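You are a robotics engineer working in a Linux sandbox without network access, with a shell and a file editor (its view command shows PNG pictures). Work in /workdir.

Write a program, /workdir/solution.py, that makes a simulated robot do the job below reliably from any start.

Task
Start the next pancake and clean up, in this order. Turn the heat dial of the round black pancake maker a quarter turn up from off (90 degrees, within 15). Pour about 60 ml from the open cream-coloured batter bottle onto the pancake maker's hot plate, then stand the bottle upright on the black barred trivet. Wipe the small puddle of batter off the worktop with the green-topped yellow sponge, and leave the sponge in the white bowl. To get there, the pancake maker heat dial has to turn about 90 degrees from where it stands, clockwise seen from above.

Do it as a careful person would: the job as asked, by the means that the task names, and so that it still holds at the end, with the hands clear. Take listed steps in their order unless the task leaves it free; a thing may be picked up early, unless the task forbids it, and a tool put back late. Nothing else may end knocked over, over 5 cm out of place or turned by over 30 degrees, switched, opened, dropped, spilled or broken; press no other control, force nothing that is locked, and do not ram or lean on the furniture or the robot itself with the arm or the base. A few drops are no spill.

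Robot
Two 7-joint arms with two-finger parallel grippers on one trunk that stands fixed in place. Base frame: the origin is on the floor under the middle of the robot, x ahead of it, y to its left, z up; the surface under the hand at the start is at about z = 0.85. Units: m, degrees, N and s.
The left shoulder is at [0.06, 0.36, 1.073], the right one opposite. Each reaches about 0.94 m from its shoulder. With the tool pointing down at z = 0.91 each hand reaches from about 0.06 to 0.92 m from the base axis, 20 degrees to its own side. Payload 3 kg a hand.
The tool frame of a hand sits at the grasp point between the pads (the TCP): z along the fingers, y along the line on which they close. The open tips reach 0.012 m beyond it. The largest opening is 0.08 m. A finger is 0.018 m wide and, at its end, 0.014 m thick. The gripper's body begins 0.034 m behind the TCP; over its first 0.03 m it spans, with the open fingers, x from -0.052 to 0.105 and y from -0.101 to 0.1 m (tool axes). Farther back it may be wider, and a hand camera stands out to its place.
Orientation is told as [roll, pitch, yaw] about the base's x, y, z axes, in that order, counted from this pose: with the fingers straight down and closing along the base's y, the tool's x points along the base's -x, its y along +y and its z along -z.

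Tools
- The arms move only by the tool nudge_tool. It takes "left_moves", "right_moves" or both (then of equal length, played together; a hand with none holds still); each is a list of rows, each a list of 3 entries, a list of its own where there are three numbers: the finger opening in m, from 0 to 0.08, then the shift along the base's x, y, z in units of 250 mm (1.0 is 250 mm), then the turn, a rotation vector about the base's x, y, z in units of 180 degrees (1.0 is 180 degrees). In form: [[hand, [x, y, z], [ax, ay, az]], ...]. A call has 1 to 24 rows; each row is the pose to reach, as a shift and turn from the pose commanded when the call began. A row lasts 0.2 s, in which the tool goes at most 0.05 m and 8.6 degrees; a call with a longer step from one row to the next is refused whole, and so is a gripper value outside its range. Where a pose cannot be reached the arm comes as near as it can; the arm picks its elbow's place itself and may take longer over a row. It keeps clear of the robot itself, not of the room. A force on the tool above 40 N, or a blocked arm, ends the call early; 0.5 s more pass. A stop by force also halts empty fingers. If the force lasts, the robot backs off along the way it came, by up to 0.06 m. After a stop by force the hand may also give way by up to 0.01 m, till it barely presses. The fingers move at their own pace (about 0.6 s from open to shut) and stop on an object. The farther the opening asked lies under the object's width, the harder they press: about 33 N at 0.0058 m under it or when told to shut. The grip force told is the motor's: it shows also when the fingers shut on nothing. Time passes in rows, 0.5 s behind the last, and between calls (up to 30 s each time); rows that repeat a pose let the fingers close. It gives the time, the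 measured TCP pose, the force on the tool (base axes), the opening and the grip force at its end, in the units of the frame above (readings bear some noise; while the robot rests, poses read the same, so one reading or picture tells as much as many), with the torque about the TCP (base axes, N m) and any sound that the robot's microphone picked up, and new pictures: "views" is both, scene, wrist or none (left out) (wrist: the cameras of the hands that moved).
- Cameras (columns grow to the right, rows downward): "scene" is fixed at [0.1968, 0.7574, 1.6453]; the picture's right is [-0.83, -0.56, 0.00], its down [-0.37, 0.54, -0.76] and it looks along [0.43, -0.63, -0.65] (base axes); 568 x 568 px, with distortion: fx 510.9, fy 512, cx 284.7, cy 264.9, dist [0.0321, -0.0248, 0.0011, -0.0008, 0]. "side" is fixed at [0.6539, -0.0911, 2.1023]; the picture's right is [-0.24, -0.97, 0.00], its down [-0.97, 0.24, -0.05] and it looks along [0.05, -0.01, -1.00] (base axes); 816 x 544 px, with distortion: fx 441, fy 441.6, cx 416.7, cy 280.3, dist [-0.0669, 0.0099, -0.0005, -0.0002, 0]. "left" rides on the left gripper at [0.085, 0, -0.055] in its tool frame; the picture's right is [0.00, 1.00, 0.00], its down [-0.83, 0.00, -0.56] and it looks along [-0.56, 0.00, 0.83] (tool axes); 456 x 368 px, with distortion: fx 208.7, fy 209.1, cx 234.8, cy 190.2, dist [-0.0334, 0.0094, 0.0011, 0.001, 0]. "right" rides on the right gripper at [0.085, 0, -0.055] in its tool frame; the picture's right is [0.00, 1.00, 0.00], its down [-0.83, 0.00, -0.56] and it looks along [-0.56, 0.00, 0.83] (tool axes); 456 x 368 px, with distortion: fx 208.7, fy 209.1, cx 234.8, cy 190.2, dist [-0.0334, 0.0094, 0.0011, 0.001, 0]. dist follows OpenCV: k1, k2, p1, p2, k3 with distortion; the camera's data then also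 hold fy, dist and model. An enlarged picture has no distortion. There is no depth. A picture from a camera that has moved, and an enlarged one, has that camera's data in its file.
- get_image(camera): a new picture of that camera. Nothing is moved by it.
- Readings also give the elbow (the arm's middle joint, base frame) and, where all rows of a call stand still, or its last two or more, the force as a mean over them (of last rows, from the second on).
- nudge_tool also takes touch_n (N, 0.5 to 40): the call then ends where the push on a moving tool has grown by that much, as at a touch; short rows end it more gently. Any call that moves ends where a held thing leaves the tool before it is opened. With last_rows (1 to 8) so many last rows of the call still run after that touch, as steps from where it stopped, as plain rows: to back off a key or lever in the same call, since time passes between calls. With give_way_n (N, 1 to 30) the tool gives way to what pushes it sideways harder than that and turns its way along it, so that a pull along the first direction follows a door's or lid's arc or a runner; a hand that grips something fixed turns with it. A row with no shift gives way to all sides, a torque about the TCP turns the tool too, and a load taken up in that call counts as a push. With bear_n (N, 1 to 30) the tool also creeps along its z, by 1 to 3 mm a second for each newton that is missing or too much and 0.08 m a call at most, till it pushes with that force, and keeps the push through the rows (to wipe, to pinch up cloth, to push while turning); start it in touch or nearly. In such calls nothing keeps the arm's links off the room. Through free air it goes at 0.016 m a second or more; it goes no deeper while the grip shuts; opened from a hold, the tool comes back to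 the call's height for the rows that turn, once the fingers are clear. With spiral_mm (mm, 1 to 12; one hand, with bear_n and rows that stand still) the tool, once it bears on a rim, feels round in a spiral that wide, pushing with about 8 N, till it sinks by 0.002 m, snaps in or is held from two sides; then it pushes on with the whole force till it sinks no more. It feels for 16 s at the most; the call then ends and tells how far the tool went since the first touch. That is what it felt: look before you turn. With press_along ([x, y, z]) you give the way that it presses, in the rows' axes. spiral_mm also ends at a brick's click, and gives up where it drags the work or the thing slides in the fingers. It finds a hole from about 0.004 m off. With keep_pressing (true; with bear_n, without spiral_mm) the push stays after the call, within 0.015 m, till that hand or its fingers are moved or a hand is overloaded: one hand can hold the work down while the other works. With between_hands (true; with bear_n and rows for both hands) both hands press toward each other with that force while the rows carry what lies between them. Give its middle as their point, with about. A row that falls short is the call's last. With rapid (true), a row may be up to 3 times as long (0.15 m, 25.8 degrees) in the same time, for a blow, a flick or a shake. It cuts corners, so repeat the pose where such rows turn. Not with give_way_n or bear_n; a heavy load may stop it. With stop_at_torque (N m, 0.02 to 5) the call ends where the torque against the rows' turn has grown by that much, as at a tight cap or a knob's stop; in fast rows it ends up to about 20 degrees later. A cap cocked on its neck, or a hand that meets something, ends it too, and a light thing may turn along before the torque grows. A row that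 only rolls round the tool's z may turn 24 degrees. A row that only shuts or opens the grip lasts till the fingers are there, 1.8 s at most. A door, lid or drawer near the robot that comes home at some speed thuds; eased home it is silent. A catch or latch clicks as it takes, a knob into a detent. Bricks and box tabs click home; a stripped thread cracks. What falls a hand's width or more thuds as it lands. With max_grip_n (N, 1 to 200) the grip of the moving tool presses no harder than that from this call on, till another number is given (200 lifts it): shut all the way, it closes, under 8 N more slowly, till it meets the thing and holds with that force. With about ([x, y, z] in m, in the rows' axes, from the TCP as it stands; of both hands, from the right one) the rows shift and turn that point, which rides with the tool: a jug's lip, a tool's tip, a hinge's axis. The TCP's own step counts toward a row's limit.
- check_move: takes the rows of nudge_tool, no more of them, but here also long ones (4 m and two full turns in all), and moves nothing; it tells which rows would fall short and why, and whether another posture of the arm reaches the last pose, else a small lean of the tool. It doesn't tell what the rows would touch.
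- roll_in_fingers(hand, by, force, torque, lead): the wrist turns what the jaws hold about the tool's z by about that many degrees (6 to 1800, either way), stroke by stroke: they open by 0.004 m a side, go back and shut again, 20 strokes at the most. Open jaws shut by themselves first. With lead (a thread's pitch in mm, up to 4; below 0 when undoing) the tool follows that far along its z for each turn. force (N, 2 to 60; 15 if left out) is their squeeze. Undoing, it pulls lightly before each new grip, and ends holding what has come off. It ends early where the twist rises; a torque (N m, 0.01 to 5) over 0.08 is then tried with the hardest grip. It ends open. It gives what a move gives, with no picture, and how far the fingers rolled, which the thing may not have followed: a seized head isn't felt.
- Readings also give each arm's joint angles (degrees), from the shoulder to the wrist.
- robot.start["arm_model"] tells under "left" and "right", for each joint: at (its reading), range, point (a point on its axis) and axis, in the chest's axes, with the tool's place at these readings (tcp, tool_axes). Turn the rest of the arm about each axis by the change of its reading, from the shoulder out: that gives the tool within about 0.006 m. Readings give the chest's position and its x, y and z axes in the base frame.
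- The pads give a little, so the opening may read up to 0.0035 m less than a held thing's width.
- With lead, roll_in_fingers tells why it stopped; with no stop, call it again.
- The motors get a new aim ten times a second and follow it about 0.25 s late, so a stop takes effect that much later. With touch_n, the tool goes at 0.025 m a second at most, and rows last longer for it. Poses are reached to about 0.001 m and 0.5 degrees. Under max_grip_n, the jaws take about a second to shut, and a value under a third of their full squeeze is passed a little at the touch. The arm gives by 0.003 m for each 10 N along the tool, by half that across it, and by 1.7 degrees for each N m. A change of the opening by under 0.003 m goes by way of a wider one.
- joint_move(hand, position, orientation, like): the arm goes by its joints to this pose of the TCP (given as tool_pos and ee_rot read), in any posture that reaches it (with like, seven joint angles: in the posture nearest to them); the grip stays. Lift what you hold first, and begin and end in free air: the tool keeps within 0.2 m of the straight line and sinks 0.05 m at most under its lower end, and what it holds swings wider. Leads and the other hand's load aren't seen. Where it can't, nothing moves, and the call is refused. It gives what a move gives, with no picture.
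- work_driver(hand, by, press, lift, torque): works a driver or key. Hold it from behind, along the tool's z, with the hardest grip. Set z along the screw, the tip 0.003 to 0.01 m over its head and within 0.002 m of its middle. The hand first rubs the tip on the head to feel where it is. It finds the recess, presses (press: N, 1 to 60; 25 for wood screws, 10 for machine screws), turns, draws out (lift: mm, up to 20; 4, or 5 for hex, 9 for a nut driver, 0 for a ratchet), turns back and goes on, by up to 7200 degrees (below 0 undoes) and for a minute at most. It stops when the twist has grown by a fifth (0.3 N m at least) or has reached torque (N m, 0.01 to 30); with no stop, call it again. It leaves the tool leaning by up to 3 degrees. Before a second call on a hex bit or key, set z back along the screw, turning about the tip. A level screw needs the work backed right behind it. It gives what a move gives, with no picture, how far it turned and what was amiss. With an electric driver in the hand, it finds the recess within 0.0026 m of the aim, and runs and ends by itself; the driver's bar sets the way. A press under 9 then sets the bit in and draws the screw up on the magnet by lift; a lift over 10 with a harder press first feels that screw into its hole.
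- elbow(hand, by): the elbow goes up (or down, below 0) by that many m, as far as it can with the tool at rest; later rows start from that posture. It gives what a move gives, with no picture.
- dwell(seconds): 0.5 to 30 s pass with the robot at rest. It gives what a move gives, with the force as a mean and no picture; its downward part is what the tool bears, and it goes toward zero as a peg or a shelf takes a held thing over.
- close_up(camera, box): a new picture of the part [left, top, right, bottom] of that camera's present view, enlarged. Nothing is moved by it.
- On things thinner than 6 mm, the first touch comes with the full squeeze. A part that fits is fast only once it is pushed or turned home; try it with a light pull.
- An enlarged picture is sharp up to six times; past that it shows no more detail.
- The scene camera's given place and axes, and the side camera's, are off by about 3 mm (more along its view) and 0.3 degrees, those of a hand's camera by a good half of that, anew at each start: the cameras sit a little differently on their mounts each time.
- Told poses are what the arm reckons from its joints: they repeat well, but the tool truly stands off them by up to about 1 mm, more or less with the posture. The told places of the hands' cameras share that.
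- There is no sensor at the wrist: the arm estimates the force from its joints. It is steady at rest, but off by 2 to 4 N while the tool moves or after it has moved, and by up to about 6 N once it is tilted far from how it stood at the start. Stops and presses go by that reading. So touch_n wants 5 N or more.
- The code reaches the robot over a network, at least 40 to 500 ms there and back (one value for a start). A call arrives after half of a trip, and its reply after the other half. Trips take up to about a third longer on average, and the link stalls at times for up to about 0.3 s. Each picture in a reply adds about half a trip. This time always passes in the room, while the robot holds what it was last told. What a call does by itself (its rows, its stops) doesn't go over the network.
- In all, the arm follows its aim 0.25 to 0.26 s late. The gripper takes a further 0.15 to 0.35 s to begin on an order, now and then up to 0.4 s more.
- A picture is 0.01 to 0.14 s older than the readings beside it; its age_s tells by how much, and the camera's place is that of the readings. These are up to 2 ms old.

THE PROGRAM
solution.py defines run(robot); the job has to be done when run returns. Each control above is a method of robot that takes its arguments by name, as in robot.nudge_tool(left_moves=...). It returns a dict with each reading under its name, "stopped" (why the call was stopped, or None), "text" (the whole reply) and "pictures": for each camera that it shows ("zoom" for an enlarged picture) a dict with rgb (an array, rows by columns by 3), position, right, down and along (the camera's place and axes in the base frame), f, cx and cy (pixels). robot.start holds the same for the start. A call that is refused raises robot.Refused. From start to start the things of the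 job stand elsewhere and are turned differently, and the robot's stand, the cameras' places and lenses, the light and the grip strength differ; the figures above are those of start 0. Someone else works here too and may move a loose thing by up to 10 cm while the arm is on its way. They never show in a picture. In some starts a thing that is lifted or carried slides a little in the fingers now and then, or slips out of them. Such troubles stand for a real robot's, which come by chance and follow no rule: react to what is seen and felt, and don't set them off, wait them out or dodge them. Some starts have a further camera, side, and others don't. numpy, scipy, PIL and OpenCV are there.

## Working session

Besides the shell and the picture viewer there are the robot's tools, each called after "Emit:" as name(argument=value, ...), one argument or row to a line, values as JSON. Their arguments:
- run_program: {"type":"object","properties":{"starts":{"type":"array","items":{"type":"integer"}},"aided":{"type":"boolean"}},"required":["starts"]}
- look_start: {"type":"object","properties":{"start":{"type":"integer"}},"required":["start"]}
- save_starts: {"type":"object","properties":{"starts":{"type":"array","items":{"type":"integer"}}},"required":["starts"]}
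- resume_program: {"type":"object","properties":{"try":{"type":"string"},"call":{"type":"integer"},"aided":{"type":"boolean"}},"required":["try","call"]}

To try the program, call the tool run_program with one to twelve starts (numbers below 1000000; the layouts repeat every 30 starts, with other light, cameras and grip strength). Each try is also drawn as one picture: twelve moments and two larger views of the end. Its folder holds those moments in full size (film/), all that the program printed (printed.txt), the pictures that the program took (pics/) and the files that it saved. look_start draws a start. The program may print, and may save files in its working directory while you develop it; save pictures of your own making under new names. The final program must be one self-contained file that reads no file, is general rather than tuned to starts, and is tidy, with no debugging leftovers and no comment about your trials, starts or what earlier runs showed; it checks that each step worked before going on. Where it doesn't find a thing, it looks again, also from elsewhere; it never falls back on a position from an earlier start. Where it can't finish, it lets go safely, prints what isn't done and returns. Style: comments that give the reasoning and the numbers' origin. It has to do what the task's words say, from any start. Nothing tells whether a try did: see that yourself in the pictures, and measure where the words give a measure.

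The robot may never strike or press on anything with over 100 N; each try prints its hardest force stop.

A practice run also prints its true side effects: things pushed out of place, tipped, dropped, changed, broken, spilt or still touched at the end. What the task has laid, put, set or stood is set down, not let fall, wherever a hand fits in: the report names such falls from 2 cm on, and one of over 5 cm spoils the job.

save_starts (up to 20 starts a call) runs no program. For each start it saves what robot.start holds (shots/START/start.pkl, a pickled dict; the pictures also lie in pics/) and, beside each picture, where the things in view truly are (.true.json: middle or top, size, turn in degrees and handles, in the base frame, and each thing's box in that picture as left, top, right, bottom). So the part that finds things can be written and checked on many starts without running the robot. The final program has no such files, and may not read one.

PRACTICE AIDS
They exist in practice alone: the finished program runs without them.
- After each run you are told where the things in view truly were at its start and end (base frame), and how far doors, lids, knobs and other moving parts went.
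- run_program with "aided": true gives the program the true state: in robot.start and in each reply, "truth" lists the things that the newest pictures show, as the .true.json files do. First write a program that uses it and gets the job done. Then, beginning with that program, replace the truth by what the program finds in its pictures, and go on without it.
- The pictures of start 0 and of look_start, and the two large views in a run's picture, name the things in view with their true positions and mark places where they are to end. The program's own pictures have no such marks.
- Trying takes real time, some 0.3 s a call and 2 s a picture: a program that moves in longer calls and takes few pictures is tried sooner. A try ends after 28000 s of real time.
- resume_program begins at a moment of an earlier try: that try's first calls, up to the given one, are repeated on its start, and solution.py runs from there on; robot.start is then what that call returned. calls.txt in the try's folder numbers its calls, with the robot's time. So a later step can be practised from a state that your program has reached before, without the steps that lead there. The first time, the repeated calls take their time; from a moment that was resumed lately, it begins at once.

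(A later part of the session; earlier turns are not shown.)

```bash
cd /workdir && sed -n 420,800p solution.py
```

```text
def find_disc(view, area, disc, share):
    """The likeliest middle of a round thing within the area, and its score. That share of its rim should show."""
    step = 0.002
    n = int((disc.radius + disc.band) / step)
    points = grid((area[0], area[1] + n * step), step, disc.height)
    colour = disc.colour(view.tone(points))
    from_rim = step * np.hypot(*np.mgrid[-n:n + 1, -n:n + 1]) - disc.radius
    score, trust = 0, 1
    for side in (-1, 1):
        band = np.abs(side * from_rim - disc.band / 2) < disc.band / 2
        total, seen = (cv2.filter2D(a, -1, band / band.sum()) for a in (np.nan_to_num(colour), 1.0 * (colour >= 0)))
        score = score - side * total / np.maximum(seen, 0.01)
        trust = np.minimum(trust, ramp(seen, share / 3, share))
    return peak(points[n:-n, n:-n], (score * trust)[n:-n, n:-n])


def outline_clarity(view, feet, width):
    """How clear an edge runs along both sides of an upright bottle, for each place of its foot."""
    radius, height, slope = np.tile(BOTTLE_PROFILE, (2, 1)).T
    to_eye = view.eye - feet.reshape(-1, 1, 3)
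    # The outline is where the line of sight grazes the wall.
    cosine = (radius + slope * (to_eye[..., 2] - height)) / np.hypot(to_eye[..., 0], to_eye[..., 1] + 1e-9)
    aside = np.arccos(np.clip(cosine, -1, 1)) * np.repeat([1, -1], len(BOTTLE_PROFILE))
    outward = heading(np.degrees(np.arctan2(to_eye[..., 1], to_eye[..., 0]) + aside))
    wall = view.eye - to_eye + radius[:, None] * outward + height[:, None] * UP
    across = unit(outward - slope[:, None] * UP) * width
    deep, inner, outer = (view.tone(wall + k * across) for k in (-2, -1, 1))
    # An edge stands out from the shading within, and above its label the bottle is cream.
    edge = np.linalg.norm(outer - inner, axis=-1) - np.linalg.norm(inner - deep, axis=-1)
    clarity = np.tanh(np.maximum(edge, 0) / 0.15) * np.where(height > LABEL_TOP, cream(deep), 1)
    clarity = np.where(np.abs(cosine) < 1, clarity, np.nan).reshape(*feet.shape[:-1], 2, -1)
    sides = np.nansum(clarity, -1) / np.maximum(np.isfinite(clarity).sum(-1), 0.6 * len(BOTTLE_PROFILE))
    return np.sqrt(sides.prod(-1))


def fit_bottle(view, foot, reach):
    """The likeliest foot of the upright bottle within reach of the given place, and how clearly it shows."""
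    pixel = np.linalg.norm(view.eye - foot - BOTTLE_HEIGHT / 2 * UP) / view.focal[0]
    feet = grid((foot, reach), 0.001, foot[2])
    return peak(feet, outline_clarity(view, feet, max(0.0015, 2 * pixel)))


def find_bottle(view, area, floor):
    """The foot of the upright bottle, found by the dim inside of its mouth and proved by its outline; or None."""
    mouth, score = find_disc(view, area, Disc(0.018, floor + BOTTLE_HEIGHT, 0.016, dim_cream), 0.6)
    foot = at_height(mouth, floor)
    return foot if (score + fit_bottle(view, foot, 0.006)[1]) / 2 > 0.62 else None


def bottle_sag(view, foot):
    """How far the bottle in the hand hangs below the place where its foot should be."""
    sags = np.arange(-0.01, 0.08, 0.002)
    feet = grid((foot, 0.008), 0.002, foot[2]).reshape(-1, 3) - sags[:, None, None] * UP
    return sags[outline_clarity(view, feet, 0.0015).max(1).argmax()]


def find_sponge(view, area):
    """The sponge as (x, y, bearing of its length), or None. It may lie on any of its long faces."""
    points = grid((area[0], area[1] + SPONGE_LENGTH), 0.0015, WORKTOP + SPONGE_THICKNESS)
    tone = view.tone(points)
    for mask in (sponge_green(tone), ndimage.binary_closing(sponge_green_or_yellow(tone), iterations=3)):
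        face = points[largest_patch(mask)][:, :2]
        if len(face) > 500:
            # The sides of a rectangle are the square root of 12 times its points' spread.
            spread, directions = np.linalg.eigh(np.cov(face.T))
            width, length = np.sqrt(12 * spread)
            if abs(length - SPONGE_LENGTH) < 0.013 and SPONGE_THICKNESS - 0.005 < width < SPONGE_WIDTH + 0.013:
                return np.array([*face.mean(0), bearing(directions[:, 1])])
    return None


def sponge_covers(view, place):
    """Whether the sponge shows at that place, even if it leans on something or is half hidden."""
    return sponge_green_or_yellow(view.tone(grid((place, 0.02), 0.004, WORKTOP + SPONGE_THICKNESS))).mean() > 0.25


def find_batter(view, area, z, colour, besides=()):
    """Points 2 mm apart that cover the largest patch of batter on a level surface, outside the given circles."""
    points = grid(area, 0.002, z)
    mask = colour(view.tone(points)) > 0.5
    for middle, radius in besides:
        mask &= np.linalg.norm(points[..., :2] - middle[:2], axis=-1) > radius
    return points[ndimage.binary_fill_holes(largest_patch(ndimage.binary_opening(mask, iterations=2)))]


def find_panel(view, maker):
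    """Bearing of the control panel, which stands out of the pancake maker's round outline, or None."""
    bearings = np.arange(360.0)
    ring = at_height(maker, DIAL_HEIGHT) + np.linspace(0.188, 0.198, 5)[:, None, None] * heading(bearings)
    dark = black(view.tone(ring)).mean(0)
    inside, around = (ndimage.uniform_filter1d(np.nan_to_num(dark, nan=0.5), width, mode="wrap") for width in (27, 55))
    score = 2 * (inside - around)
    return bearing(heading(bearings[score > score.max() - 0.05]).sum(0)) if score.max() > 0.4 else None


def panel_axes(facing):
    """Toward the dial's off mark, up the panel and into it, for a panel that faces that way."""
    into = -np.sin(np.radians(DIAL_LEAN)) * heading(facing) - np.cos(np.radians(DIAL_LEAN)) * UP
    return pointing(into, heading(facing - 90)).T


def read_dial(view, pivot, facing):
    """The dial's middle, found by the four white figures round it, and its turn from off; or None."""
    axes = panel_axes(facing)
    points = pivot + grid(((0, 0), 0.04), 0.0005, 0) @ axes
    light = np.nan_to_num(view.tone(points) @ LIGHT)
    paint = ndimage.gaussian_filter(ramp(ndimage.white_tophat(light, 7), 0.2, 0.6), 4)
    figures = np.round(0.021 * heading(np.arange(0.0, 181.0, 60.0))[:, :2] / 0.0005)
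    marks = np.prod([ndimage.shift(paint, -offset, order=0) for offset in figures], 0) ** 0.25
    pivot, score = peak(points, marks)
    # The pointer is a white line on the outer part of the knob's bar.
    turns = np.arange(-90.0, 270.0)
    pointer = pivot + (np.linspace(0.007, 0.014, 8)[:, None, None] * heading(turns) - [0, 0, KNOB_HEIGHT]) @ axes
    shine = np.nan_to_num(view.tone(pointer) @ LIGHT).mean(0)
    shine -= np.median(shine)
    return (pivot, turns[shine > 0.7 * shine.max()].mean()) if score > 0.08 and shine.max() > 0.3 else None


# ---------------------------------------------------------------- finding things and getting about

THINGS = (*DISCS, "bottle", "sponge")
CLEAR_HEIGHT = 1.2  # from here on a hand, however it is turned, passes over the bottle
ENOUGH_ROOM = 0.012  # twice the error of the arm's model
LEAST_OPENING = {"bottle": 0.069, "sponge": 0.004}  # empty fingers close 4 or 5 mm farther
PARKING = {"left": np.array([0.45, 0.6, 1.25]), "right": np.array([0.6, -0.38, 1.25])}
# Views of these places from half a metre cover the work area between them.
STATIONS = {"left": [(0.68, 0.33), (0.55, 0.1), (0.55, 0.5), (0.55, -0.3)],
            "right": [(0.54, -0.05), (0.66, -0.36), (0.85, -0.3), (0.48, -0.5), (0.45, -0.2), (0.7, 0.05)]}


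def bottle_balls(foot, axis=UP):
    """Balls that cover the bottle, body and neck."""
    sizes = [(height, BOTTLE_RADIUS + 0.002) for height in np.linspace(0.02, 0.16, 7)] + [(0.2, 0.024)]
    return np.array([(*(foot + height * axis), radius) for height, radius in sizes])


def hidden_share(eye, points, balls):
    """The share of the points that lie behind one of the balls."""
    sights, offsets = points - eye, balls[:, None, :3] - eye
    along = np.clip(np.sum(offsets * sights, -1) / np.sum(sights * sights, -1), 0, 1)
    return np.mean(np.any(np.linalg.norm(offsets - along[..., None] * sights, axis=-1) < balls[:, 3:], 0))


class Kitchen:
    """The two arms, the cameras, and where the things were last seen."""

    def __init__(self, robot):
        self.robot = robot
        self.left, self.right = Arm(robot, "left"), Arm(robot, "right")
        self.places, self.casts = {}, {}
        self.held = None  # the name of what the right hand holds
        for camera in ("scene", "left", "right"):
            self.spot(self.view(camera, robot.start["pictures"][camera]))

    def other(self, arm):
        return self.left if arm is self.right else self.right

    def standing_bottle(self):
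        return bottle_balls(self.places["bottle"]) if "bottle" in self.places and self.held != "bottle" else NOTHING

    def obstacles(self, but=None):
        """Cylinders round the things that stand on the worktop."""
        cylinders = []
        for name, place in self.places.items():
            x, y = place[:2]
            if name in (but, self.held):
                continue
            if name == "bottle":  # it would tip and spill, so it gets 15 mm more
                cylinders += [(x, y, 0.057, place[2] + 0.195), (x, y, 0.035, place[2] + BOTTLE_HEIGHT + 0.015)]
            elif name == "sponge":
                cylinders += [(x, y, 0.054, WORKTOP + SPONGE_THICKNESS)]
            elif name == "bowl":  # posts along the rim, as the hand has to reach in
                cylinders += [(*post[:2], 0.003, BOWL_TOP) for post in place + 0.073 * heading(np.arange(0, 360, 18))]
            else:
                cylinders += [(x, y, DISCS[name].radius + 0.005, DISCS[name].height + 0.004)]
        return cylinders

    def view(self, camera, picture, hide=NOTHING):
        view = View(picture, np.vstack([self.left.body(), self.right.body(), hide]), self.casts.get(camera))
        self.casts[camera] = view.cast
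        return view

    def look(self, camera, hide=NOTHING):
        return self.view(camera, self.robot.get_image(camera=camera)["pictures"][camera], hide)

    def look_closely(self, camera, point, radius):
        """An enlarged view of what is within the radius of a point."""
        view = self.look(camera)
        size = np.array(view.tones.shape[1::-1])
        half = size / size.min() * radius * view.focal[0] / np.linalg.norm(point - view.eye)
        if np.any(2 * half >= size):
            return view
        middle = np.clip(view.pixels(point), half, size - half)
        box = np.hstack([middle - half, middle + half]).astype(int).tolist()
        return self.view(camera, self.robot.close_up(camera=camera, box=box)["pictures"]["zoom"])

    def floor_under(self, point):
        return max((disc.height for name, disc in DISCS.items()
                    if name in self.places and apart(point, self.places[name]) < disc.radius), default=WORKTOP)

    def locate(self, name, view, area, proof):
        if name == "bottle":
            return find_bottle(view, area, self.floor_under(self.places[name]) if name in self.places else WORKTOP)
        if name == "sponge":
            return find_sponge(view, area)
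        place, score = find_disc(view, area, DISCS[name], proof)
        return place if score > proof else None

    def spot(self, view, names=THINGS):
        """Note where the view shows those things, and tell which of them it shows."""
        found = []
        for name in names:
            place = None if name == self.held else self.locate(name, view, WORK_AREA, 0.6)
            if place is not None:
                found.append(name)
                # A view from afar is less exact, so it only counts where it brings news.
                if apart(place, view.eye) < 0.35 or name not in self.places or apart(place, self.places[name]) > NEARBY:
                    self.places[name] = place
        return found

    def confirm(self, name, view):
        """The thing's place if it is still where it was, else None. That takes less proof than to find it."""
        place = self.locate(name, view, (self.places[name], 0.12), 0.35)
        if name == "sponge" and place is None and sponge_covers(view, self.places[name]):
            return self.places[name]
        return place if place is not None and apart(place, self.places[name]) < NEARBY else None

    def check_place(self, name, view):
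        place = self.confirm(name, view)
        if place is None:
            raise Setback(f"the {name} is no longer where it was")
        self.places[name] = place

    def travel(self, arm, endings, costs=0.0, target=None):
        """Go to the first pose of the best of the endings, and tell which that is.

        An ending lists the poses that are to follow, in which the target is no obstacle. Of those with
        enough room the cheapest wins. Low, direct ways come first; the others go by a pose that points
        down, which settles the way round that the wrist turns.
        """
        def route(ending, height, yaw):
            start, end = (raised(pose, max(height, min(arm.aim.place[2], ending[0].place[2])))
                          for pose in (arm.aim, ending[0]))
            half = between(start, end, 0.5)
            return [start, half if yaw is None else Pose(half.place, tool_axes(0, 0, yaw)), end] + ending

        obstacles = [self.obstacles()] * 4 + [self.obstacles(but=target)] * (len(endings[0]) - 1)
        best_merit, choice = -np.inf, None
        for yaw, height in product((None, 110, 40, -40), (0.93, 1.06, CLEAR_HEIGHT)):
            routes = [route(ending, height, yaw) for ending in endings]
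            room = arm.rehearse(routes, obstacles, self.other(arm))
            merit = np.where(room > 0, np.minimum(room, ENOUGH_ROOM) - costs + np.min(costs), -np.inf)
            for i in np.argsort(-merit)[:6]:
                if merit[i] > best_merit + 0.002 and arm.reaches(routes[i]):
                    best_merit, choice = merit[i], (i, routes[i])
            if best_merit > ENOUGH_ROOM - 0.003:
                break
        if choice is None:
            raise Setback(f"the {arm.side} arm has no clear way")
        arm.move(*choice[1][:4], **(dict(pace=0.025, swing=5) if len(arm.load) else {}))
        return choice[0]

    def park(self, arm):
        """Go out of the way. An empty arm also takes up its first posture again, as the elbow wanders with time."""
        self.travel(arm, [[Pose(PARKING[arm.side], tool_axes(0, 0, 0))]])
        if not len(arm.load):
            with suppress(self.robot.Refused):
                arm.read(self.robot.joint_move(hand=arm.side, position=PARKING[arm.side].tolist(),
                                               orientation=[0, 0, 0], like=np.degrees(arm.rest).tolist()))

    def watch(self, arm, target, distance, past=NOTHING):
        """Bring the arm's camera to where it sees the most round the target, from as near overhead as it can."""
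        high = 26 if len(arm.load) else 10  # what the hand holds fills the lower part of the picture
        ways = list(product((0, 0.06), (5, 20, 35, 50), range(-150, 121, 30)))
        poses = [viewpoint(target, distance - nearer, slant, yaw, high) for nearer, slant, yaw in ways]
        rim = target + 0.09 * heading(np.arange(0, 360, 15))
        balls = np.vstack([self.other(arm).body(), self.standing_bottle(), past])
        hidden = np.array([hidden_share(pose.place + pose.axes @ CAMERA_PLACE, rim, balls) for pose in poses])
        self.travel(arm, [[pose] for pose in poses], 0.02 * hidden + np.abs(ways) @ [0.03, 6e-5, 1e-5])

    def find(self, name, arm, distance, past=NOTHING):
        """Look for a thing where it was last seen, then from the arm's stations. Gives the view that shows it."""
        last = [(self.places[name], distance)] if name in self.places else []
        for target, distance in last + [(station, 0.5) for station in STATIONS[arm.side]]:
            try:
                self.watch(arm, at_height(target, WORKTOP), distance, past)
            except Setback:
                self.check_hold()
                continue
            view = self.look(arm.side)
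            if name in self.spot(view) or (last and self.confirm(name, view) is not None):
                return view
        raise Setback(f"the {name} is not to be seen")

    def holding(self):
        """Whether the right hand's opening is that of what it took."""
        return self.held is not None and self.right.opening > LEAST_OPENING[self.held]

    def check_hold(self):
        if self.held and not self.holding():
            raise Setback(f"the {self.held} has slipped out of the hand")


# ---------------------------------------------------------------- the job

TRIES = 10
DIAL_OPENING = 0.03  # clears the knob's bar; wider fingers would meet the hot plate's edge
# The bottle is 4 mm wider than the hand opens, so the finger tips pinch it this far short of its axis,
# near the height of its centre of mass when tipped. They are told this opening, which gives the full squeeze.
PINCH_DEPTH, PINCH_HEIGHT, PINCH = 0.018, 0.095, 0.064
HELD_BOTTLE_BALLS = bottle_balls(np.array([-PINCH_HEIGHT, 0, PINCH_DEPTH]), np.array([1, 0, 0]))
CARRY_HEIGHT = HOT_PLATE_TOP + 0.129  # the pouring hand is on edge and reaches 0.1 m down
DOSE, LEAST_FLOW = 60, 7.0  # per second; at half of that the stream breaks off
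FIRST_TILT, LAST_TILT = 90.8, 96.0  # the batter starts to run just short of level, and each degree lets 25 ml out
POOL_DEPTH = 0.0032  # batter spreads on the hot plate till it is this deep, give or take a quarter
SPONGE_GRIP = 0.024  # height of the grip over the sponge's underside: the tips stay 12 mm off the worktop
SPONGE_OPENING = SPONGE_WIDTH + 0.012  # no wider than need be, as it may lie close beside something
SPONGE_IN_BOWL = 0.875  # the sponge is longer than the bowl's bottom and comes to rest at this height
SPONGE_BALLS = np.array([(x, y, 0.008, 0.022) for x in (-0.032, 0, 0.032) for y in (-0.017, 0, 0.017)])


def pinch_pose(foot, way):
    """The hand, level and pointing that way, with the bottle between its tips."""
    return Pose(foot + PINCH_HEIGHT * UP - PINCH_DEPTH * heading(way), pointing(heading(way), UP))


def freed(pose):
    """Where the hand goes from a bottle that it has let go of."""
    return shifted(backed(pose, 0.06), -0.02 * UP)


def tipped(pose, degrees):
    return turned(pose, pose.place, pose.axes[:, 2], -degrees)


class Job(Kitchen):
    """The steps of the job. Each can be begun again after a setback."""

    def __init__(self, robot):
        super().__init__(robot)
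        self.taken_at = None  # the right hand's pose when it took what it holds
        self.bottle_home = None  # where the bottle stood at first: a free spot to put it down on
        self.fallen = False  # whether what the hand held last has slipped out
        self.firm_opening = None  # the hand's opening before the bottle was lifted
        self.amount = None  # of batter on the hot plate
        self.puddle = None

    def take_stock(self):
        """Learn what stands where before any hand goes low."""
        self.park(self.left)
        for station in STATIONS["right"][:2]:
            self.watch(self.right, at_height(station, WORKTOP), 0.5)
            self.spot(self.look("right"))
        for name in ("bottle", "trivet", "sponge", "bowl"):
            if name not in self.places:
                self.find(name, self.right, 0.5)
        self.park(self.right)

    # ---- the dial

    def turn_dial(self):
        arm = self.left
        view = self.find("pancake maker", arm, 0.5)
        facing = find_panel(view, self.places["pancake maker"])
        if facing is None:
            raise Setback("the control panel is not to be seen")
        guess = at_height(self.places["pancake maker"] + DIAL_FROM_MIDDLE * heading(facing), DIAL_HEIGHT)
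        off, _, into = panel_axes(facing)

        def read(roll):
            self.travel(arm, [[turned(viewpoint(guess, 0.17, DIAL_LEAN, facing + 180), guess, into, roll)]])
            reading = read_dial(self.look_closely("left", guess, 0.055), guess, facing)
            if reading is None:
                raise Setback("the dial is not where the pancake maker was")
            return reading

        first, angle = read(0)
        if abs(angle - 90) > 8:
            # The camera's error turns with it, so the true middle is the point that it turns about.
            second, _ = read(-90)
```

```bash
cd /workdir && sed -n 800,1189p solution.py
```

```text
            second, _ = read(-90)
            if apart(first, second) > 0.012:
                raise Setback("the pancake maker has moved")
            pivot = (first + second + turn(into, -90) @ (second - first)) / 2
            # The tips take the upper 6 mm of the knob's bar.
            at_off = Pose(pivot - (KNOB_HEIGHT + 0.0055) * into, pointing(into, -off))
            start, end = (turned(at_off, pivot, into, a) for a in (angle, 90))
            self.travel(arm, [[backed(start, 0.07), start, end]], target="pancake maker")
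            arm.move(backed(start, 0.04))
            arm.set_grip(DIAL_OPENING)
            arm.move(start, pace=0.005, touch_n=12)
            arm.set_grip(SHUT, force=15)
            if not 0.003 < arm.opening < 0.012:  # the bar is 8 mm wide
                raise Setback("the fingers have not got the dial's bar")
            arm.move(end)
            arm.set_grip(DIAL_OPENING)
            arm.move(backed(end, 0.07), pace=0.02)
            arm.grip = OPEN
            _, angle = read(0)
        if abs(angle - 90) > 8:
            raise Setback(f"the dial stands at {angle:.0f} degrees")
        print(f"The heat dial stands at {angle:.0f} degrees.")

    # ---- the bottle

    def pouring_pose(self, way):
        """The upright bottle, placed so that when tipped to the left its stream meets the hot plate's middle."""
        return raised(pinch_pose(self.places["pancake maker"] - 0.135 * heading(way + 90), way), CARRY_HEIGHT)

    def take_bottle(self):
        arm = self.right
        self.park(self.left)
        self.find("bottle", arm, 0.5)
        foot, ready = self.places["bottle"], self.pouring_pose(0)
        ways, endings = list(product(range(-80, 21, 10), (-1, 1))), []
        for way, side in ways:
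            grip = pinch_pose(foot, way)
            endings.append([shifted(backed(grip, 0.1), 0.21 * UP), backed(grip, 0.1), grip,
                            backed(pinch_pose(foot, way + 15 * side), 0.02), freed(grip), raised(grip, CARRY_HEIGHT),
                            ready, tipped(ready, FIRST_TILT)])
        way, side = ways[self.travel(arm, endings, [3e-5 * abs(w + 7 * s + 40) for w, s in ways], "bottle")]

        # Come down behind it and close in, looking at each stage whether it is still there.
        self.check_place("bottle", self.look("right"))
        foot = self.places["bottle"]
        for back, up in ((0.1, 0.1), (0.1, 0.0), (0.045, 0.0)):
            arm.move(shifted(backed(pinch_pose(foot, way), back), up * UP), pace=0.025)
            seen, clarity = fit_bottle(self.look("right"), foot, 0.04)
            if clarity < 0.55 or apart(seen, foot) > NEARBY:
                raise Setback("the bottle is no longer where it was")
            foot = seen
        if self.bottle_home is None:
            self.bottle_home = foot
        self.pinch_bottle(foot, way, side)
        self.held, self.firm_opening, arm.load = "bottle", arm.opening, HELD_BOTTLE_BALLS
        arm.move(shifted(arm.aim, 0.01 * UP), pace=0.004)  # a poor hold fails here, where that does no harm
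        self.check_hold()
        arm.move(raised(arm.aim, CARRY_HEIGHT), pace=0.015)

    def pinch_bottle(self, foot, way, side):
        """Get a firm hold of the bottle, turning the hand to that side if need be.

        The wall has flats, 30 degrees apart. Where the tips meet steep ones they slide and close by a millimetre
        or more. That turns the bottle to a quarter of a flat from a good hold, one way or the other; if they
        close by much more, it is half a flat off. A slight push seats the bottle between the tips.
        """
        arm, swing = self.right, 0.0
        for push, allowed, step in [(0.005, 0.0009, 5), (0.003, 0.0009, -7.5), (0.003, 0.0009, 5),
                                    (0.003, 0.002, -7.5), (0.003, 0.003, 0)]:
            grip = pinch_pose(foot, way + side * swing)
            arm.move(backed(grip, 0.02), pace=0.015, swing=4)
            arm.move(backed(grip, -push), pace=0.004)
            wide = arm.opening
            arm.set_grip(PINCH)
            closed_by = wide - arm.opening
            foot = self.places["bottle"] = foot + (push + 1.3 * closed_by) * grip.axes[:, 2]
            if closed_by < allowed:
                return
            arm.set_grip(OPEN)
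            arm.move(backed(arm.aim, 0.015))
            swing += step if closed_by < 0.007 else np.copysign(15, 7 - swing)
        raise Setback("the fingers get no firm hold of the bottle")

    def check_pinch(self):
        """The tips can bear little sliding, so a bottle that has begun to slide is put down and taken anew."""
        arm = self.right
        self.check_hold()
        if arm.opening < self.firm_opening - 0.0008:
            raise Setback("the bottle has slid toward the finger tips")
        foot = arm.pose.place + PINCH_DEPTH * arm.pose.axes[:, 2] - PINCH_HEIGHT * UP
        if bottle_sag(self.look("right"), foot) > 0.012:
            raise Setback("the bottle has slid down between the fingers")

    def poured(self):
        """Millilitres of batter on the hot plate, by the area that it has spread to."""
        pool = find_batter(self.look("left"), (self.places["pancake maker"], 0.11), HOT_PLATE_TOP + POOL_DEPTH, pancake)
        return len(pool) * 0.002 ** 2 * POOL_DEPTH * 1e6

    def tip(self, upright):
        """Pour the dose in one go: once the stream stops, the pancake sets and more batter no longer widens it."""
        arm, tilt = self.right, FIRST_TILT

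        def play(tilts):
            if not arm.play([tipped(upright, t) for t in tilts]):
                raise Setback(f"the pour was cut short: {arm.hindrance}")

        try:
            play([*np.linspace(5, tilt - 10.5, 16), *(tilt - np.array([7.5, 5, 3, 1.5, 0.5, 0]))])
            amount, seconds_left, cycle = self.poured(), np.inf, 0
            while seconds_left > cycle and tilt < LAST_TILT:
                began, before = arm.time, amount
                play([tilt])
                cycle, amount = arm.time - began, self.poured()
                flow = (amount - before) / cycle
                if flow < LEAST_FLOW:
                    tilt, flow = tilt + 0.5, LEAST_FLOW
                # It runs on while the picture comes, the order goes and the arm catches up.
                seconds_left = (DOSE - amount) / flow - (0.6 * cycle + 0.4)
            play([tilt] * round(np.clip(seconds_left, 0, 2) / ROW_TIME) + [tilt - 3.5, tilt - 9.5])
        finally:
            arm.go(upright, swing=6)

    def pour(self):
        if self.held != "bottle":
            self.take_bottle()
        self.check_pinch()
        pouring = tipped(self.pouring_pose(0), FIRST_TILT)
        in_sight = np.vstack([HAND_BALLS, self.right.load])
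        in_sight[:, :3] = pouring.place + in_sight[:, :3] @ pouring.axes.T
        self.find("pancake maker", self.left, 0.5, in_sight)
        ways = np.array([0, -10, 10, -20, 20])
        endings = [[pose, tipped(pose, LAST_TILT)] for pose in map(self.pouring_pose, ways)]
        upright = endings[self.travel(self.right, endings, 5e-5 * abs(ways))][0]
        self.check_pinch()
        self.check_place("pancake maker", self.look("left"))
        if self.poured() < DOSE / 4:
            self.tip(upright)
        self.robot.dwell(seconds=2)  # the pool finishes spreading
        self.amount = self.poured()
        if self.amount < DOSE / 4:
            raise Setback("no batter shows on the hot plate")
        print(f"About {self.amount:.0f} ml of batter are on the hot plate.")

    def carry_bottle_over(self, foot, target=None):
        """Bring the bottle above that place, turning it least. Gives the pose in which it will stand there."""
        swings = np.arange(-120, 121, 10)
        downs = [pinch_pose(foot, bearing(self.right.aim.axes[:, 2]) + swing) for swing in swings]
        endings = [[raised(down, CARRY_HEIGHT), down, freed(down), raised(freed(down), CLEAR_HEIGHT)] for down in downs]
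        return downs[self.travel(self.right, endings, 3e-5 * abs(swings), target)]

    def set_bottle_down(self, down):
        arm = self.right
        arm.go(shifted(down, 0.02 * UP), pace=0.005, touch_n=7)  # it touches sooner if it has slid
        if arm.go(shifted(down, -0.024 * UP), pace=0.003, touch_n=7):
            raise Setback("nothing bears the bottle")
        self.let_go(OPEN)
        self.places["bottle"] = down.place + PINCH_DEPTH * down.axes[:, 2] - PINCH_HEIGHT * UP
        # A tilted bottle jams between the open fingers. Stroking it down as they go back frees it without a drag.
        away = freed(arm.aim)
        arm.move(backed(away, -0.05), pace=0.004)
        arm.move(away, pace=0.01)
        arm.set_grip(PINCH)
        if arm.opening > LEAST_OPENING["bottle"]:
            self.held, arm.load = "bottle", HELD_BOTTLE_BALLS
            raise Setback("the bottle has stayed jammed between the fingers")
        arm.grip = OPEN
        arm.move(raised(away, CLEAR_HEIGHT))

    def let_go(self, opening):
        self.right.set_grip(opening)
        self.held, self.fallen, self.right.load = None, False, NOTHING

    def stand_bottle(self):
        arm = self.right
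        if self.held == "bottle":
            self.check_pinch()
            self.park(self.left)
        else:
            self.find("trivet", arm, 0.5)
            self.find("bottle", arm, 0.5)
            if self.may_stay(self.bottle_on_trivet()):
                return
            self.take_bottle()
            self.check_pinch()
        trivet = self.places["trivet"]
        down = self.carry_bottle_over(trivet, "trivet")
        self.check_hold()

        # The bottle hides the trivet from the hand that holds it, so another camera has to look.
        if self.confirm("trivet", self.look_closely("scene", trivet, 0.22)) is None:
            self.watch(self.left, trivet, 0.75)
            if self.confirm("trivet", self.look_closely("left", trivet, 0.22)) is None:
                raise Setback("the trivet is no longer where it was")
            self.park(self.left)
        self.set_bottle_down(down)
        self.find("bottle", arm, 0.5)
        if not self.bottle_on_trivet():
            raise Setback("the bottle does not stand wholly on the trivet")
        print("The bottle stands on the trivet.")

    def bottle_on_trivet(self):
        return apart(self.places["bottle"], self.places["trivet"]) < DISCS["trivet"].radius - BOTTLE_RADIUS - 0.01

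    # ---- the sponge

    def take_sponge(self):
        arm = self.right
        arm.grip = SPONGE_OPENING
        self.find("sponge", arm, 0.45)
        along = (self.places["sponge"][2] + 90) % 180 - 90

        def grip(end, lean):
            yaw = along + (self.places["sponge"][2] - along + 90) % 180 - 90
            place = at_height(self.places["sponge"], WORKTOP + SPONGE_GRIP)
            return Pose(place, tool_axes(0, lean, yaw + end))

        ways = list(product((0, 180), (0, -10, 10, -20, 20)))
        endings = [[shifted(grip(*way), 0.12 * UP), grip(*way)] for way in ways]
        way = ways[self.travel(arm, endings, np.abs(ways) @ [5e-6, 3e-4], "sponge")]
        for up in (0.12, 0.04):
            arm.move(shifted(grip(*way), up * UP), pace=0.025)
            self.check_place("sponge", self.look("right", self.standing_bottle()))
        arm.move(shifted(grip(*way), 0.03 * UP))
        if not arm.go(grip(*way), pace=0.005, touch_n=10):  # it may lie on something
            arm.move(shifted(arm.aim, 0.004 * UP))
        arm.set_grip(SHUT, force=12)  # squashes it to about half its width
        self.held, self.taken_at, arm.load = "sponge", arm.aim, SPONGE_BALLS
        arm.move(shifted(arm.aim, 0.06 * UP), pace=0.015)
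        self.check_hold()

    def sponge_axes(self, yaw):
        """Tool axes that keep the sponge as level as it lay, with its length along yaw."""
        return turn(UP, yaw + 90 - bearing(self.taken_at.axes[:, 1])) @ self.taken_at.axes

    def batter_on_worktop(self, target, distance, area):
        self.watch(self.right, at_height(target, WORKTOP), distance)
        self.check_hold()
        view = self.look("right", self.standing_bottle())
        self.spot(view, ["dinner plate"])
        # The pancakes have the batter's colour too.
        besides = [(self.places[name], DISCS[name].radius + 0.015) for name in DISCS if name in self.places]
        return find_batter(view, area, WORKTOP, batter, besides)

    def find_puddle(self):
        for station in STATIONS["right"]:
            patch = self.batter_on_worktop(station, 0.45, WORK_AREA)
            if 6e-4 < len(patch) * 0.002 ** 2 < 120e-4:  # more than drops, less than a hand would cover
                return patch.mean(0)
        raise Setback("the puddle is not to be seen")

    def stroke_over(self, patch):
        """Wipe across the patch and back, the sponge's long side ahead, in two lanes that overlap."""
        arm, middle = self.right, patch.mean(0)
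        ways, endings = list(range(-150, 181, 30)), []
        for yaw in ways:
            endings.append([])
            for ahead, lane in ((heading(yaw + 90), 0.008), (heading(yaw - 90), -0.008)):
                extent = (patch - middle) @ ahead
                start, end = (Pose(middle + lane * heading(yaw) + d * ahead + SPONGE_GRIP * UP, self.sponge_axes(yaw))
                              for d in (extent.min() - SPONGE_WIDTH / 2, extent.max() + 0.015))
                endings[-1] += [shifted(start, 0.06 * UP), start, end]
        strokes = endings[self.travel(arm, endings, 1e-5 * np.abs(ways))]
        for start, end in (strokes[1:3], strokes[4:6]):
            arm.move(shifted(start, 0.02 * UP), shifted(start, 0.004 * UP), pace=0.015)
            for poses in ([start] * 4, [between(start, end, share) for share in np.linspace(0, 1, 14)]):
                # The hand finds its own height by bearing down, so the rows keep to the one that it has.
                arm.play([Pose(at_height(p.place, arm.aim.place[2]), p.axes) for p in poses], bear_n=7)
                arm.aim = arm.pose
                self.check_hold()
            arm.move(shifted(arm.aim, 0.025 * UP), pace=0.015)
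            arm.aim = arm.pose
        arm.move(shifted(arm.aim, 0.04 * UP))

    def wipe(self):
        if self.puddle is None:
            self.park(self.right)
            self.puddle = self.find_puddle()
        if self.held != "sponge":
            self.take_sponge()
        for _ in range(4):
            patch = self.batter_on_worktop(self.puddle, 0.33, (self.puddle, 0.1))
            if len(patch) == 0:
                print("The puddle is wiped up.")
                return
            self.stroke_over(patch)
        raise Setback("batter stays on the worktop")

    def leave_sponge(self):
        arm = self.right
        if self.held != "sponge":
            if self.may_stay(self.sponge_in_bowl()):
                return
            self.take_sponge()
        self.find("bowl", arm, 0.38)

        # A far bowl is only reached with the hand leaning; the sponge's lower end then meets it sooner.
        def release(lean, yaw):
            place = at_height(self.places["bowl"], SPONGE_IN_BOWL + SPONGE_GRIP + 0.002 + 0.0005 * lean)
            return Pose(place, turn(heading(yaw - 90), lean) @ self.sponge_axes(yaw))

        ways = list(product((0, 10, 20, 30, 40), range(-60, 61, 20)))
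        endings = [[shifted(release(*way), 0.11 * UP), release(*way)] for way in ways]
        way = ways[self.travel(arm, endings, np.abs(ways) @ [1e-4, 1e-5])]
        self.check_hold()
        self.check_place("bowl", self.look("right"))
        arm.move(shifted(release(*way), 0.05 * UP), pace=0.025)
        arm.go(release(*way), pace=0.005, touch_n=7)
        self.let_go(SPONGE_OPENING)
        del self.places["sponge"]
        arm.move(shifted(release(*way), 0.11 * UP), pace=0.015)
        if not self.sponge_in_bowl():
            raise Setback("the sponge is not in the bowl")
        print("The sponge lies in the bowl.")

    def sponge_in_bowl(self):
        """Whether the sponge's colours, half as much as its top at least, centre on the bowl."""
        view = self.find("bowl", self.right, 0.4)
        points = grid((self.places["bowl"], 0.12), 0.002, SPONGE_IN_BOWL + SPONGE_THICKNESS)
        seen = points[sponge_green_or_yellow(view.tone(points))]
        return (len(seen) * 0.002 ** 2 > SPONGE_LENGTH * SPONGE_WIDTH / 2
                and apart(seen.mean(0), self.places["bowl"]) < 0.04)

    # ---- setbacks

    def may_stay(self, in_place):
        """Whether a thing needs no more handling. If it has fallen into place, one try is made to set it down anew."""
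        fell, self.fallen = self.fallen, False
        return in_place and not fell

    def put_back(self):
        """Return what the hand holds to where it was taken from."""
        if self.held == "bottle":
            self.set_bottle_down(self.carry_bottle_over(self.bottle_home))
        elif self.held == "sponge":
            self.travel(self.right, [[shifted(self.taken_at, 0.06 * UP)]])
            self.right.go(self.taken_at, pace=0.005, touch_n=7)
            self.let_go(OPEN)
            self.draw_back(self.right)

    def draw_back(self, arm):
        if arm.aim.place[2] < CARRY_HEIGHT:
            arm.go(backed(arm.aim, 0.025), pace=0.01)
        if not len(arm.load):
            arm.grip = OPEN
        self.park(arm)

    def open_empty_hand(self):
        """What has slipped out has fallen just past the finger tips, so they back away from it."""
        arm, lost = self.right, self.held
        self.let_go(OPEN)
        if lost:
            self.fallen = True
            self.places[lost] = at_height(backed(arm.pose, -0.03).place, self.places[lost][2])
            arm.go(backed(arm.aim, 0.06), pace=0.01)

    def recover(self):
        """After a setback, the bottle is put down, empty hands open, and the arms draw back as far as they can."""
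        if self.held == "bottle" and self.holding():
            with suppress(Setback, self.robot.Refused):
                self.put_back()
        if not self.holding():
            self.open_empty_hand()
        self.left.set_grip(max(self.left.grip, DIAL_OPENING))
        for arm in [self.left] if self.held == "bottle" else [self.left, self.right]:
            with suppress(Setback, self.robot.Refused):
                self.draw_back(arm)

    def attempt(self, step):
        for _ in range(TRIES):
            try:
                step()
                return True
            except (Setback, self.robot.Refused) as setback:
                print(f"Setback: {setback}.")
                self.recover()
        return False


def run(robot):
    job = Job(robot)
    steps = [(job.take_stock, "finding the things"), (job.turn_dial, "turning the heat dial"),
             (job.pour, "pouring the batter"), (job.stand_bottle, "standing the bottle on the trivet"),
             (job.wipe, "wiping up the puddle"), (job.leave_sponge, "leaving the sponge in the bowl")]
    while steps and job.attempt(steps[0][0]):
        steps.pop(0)
    job.attempt(job.put_back)
    undone = [name for _, name in steps]
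    if job.amount and abs(job.amount - DOSE) > DOSE / 3:
        undone.append("pouring the right amount")
    print("Not done: " + ", ".join(undone) + "." if undone else "The job is done.")
```

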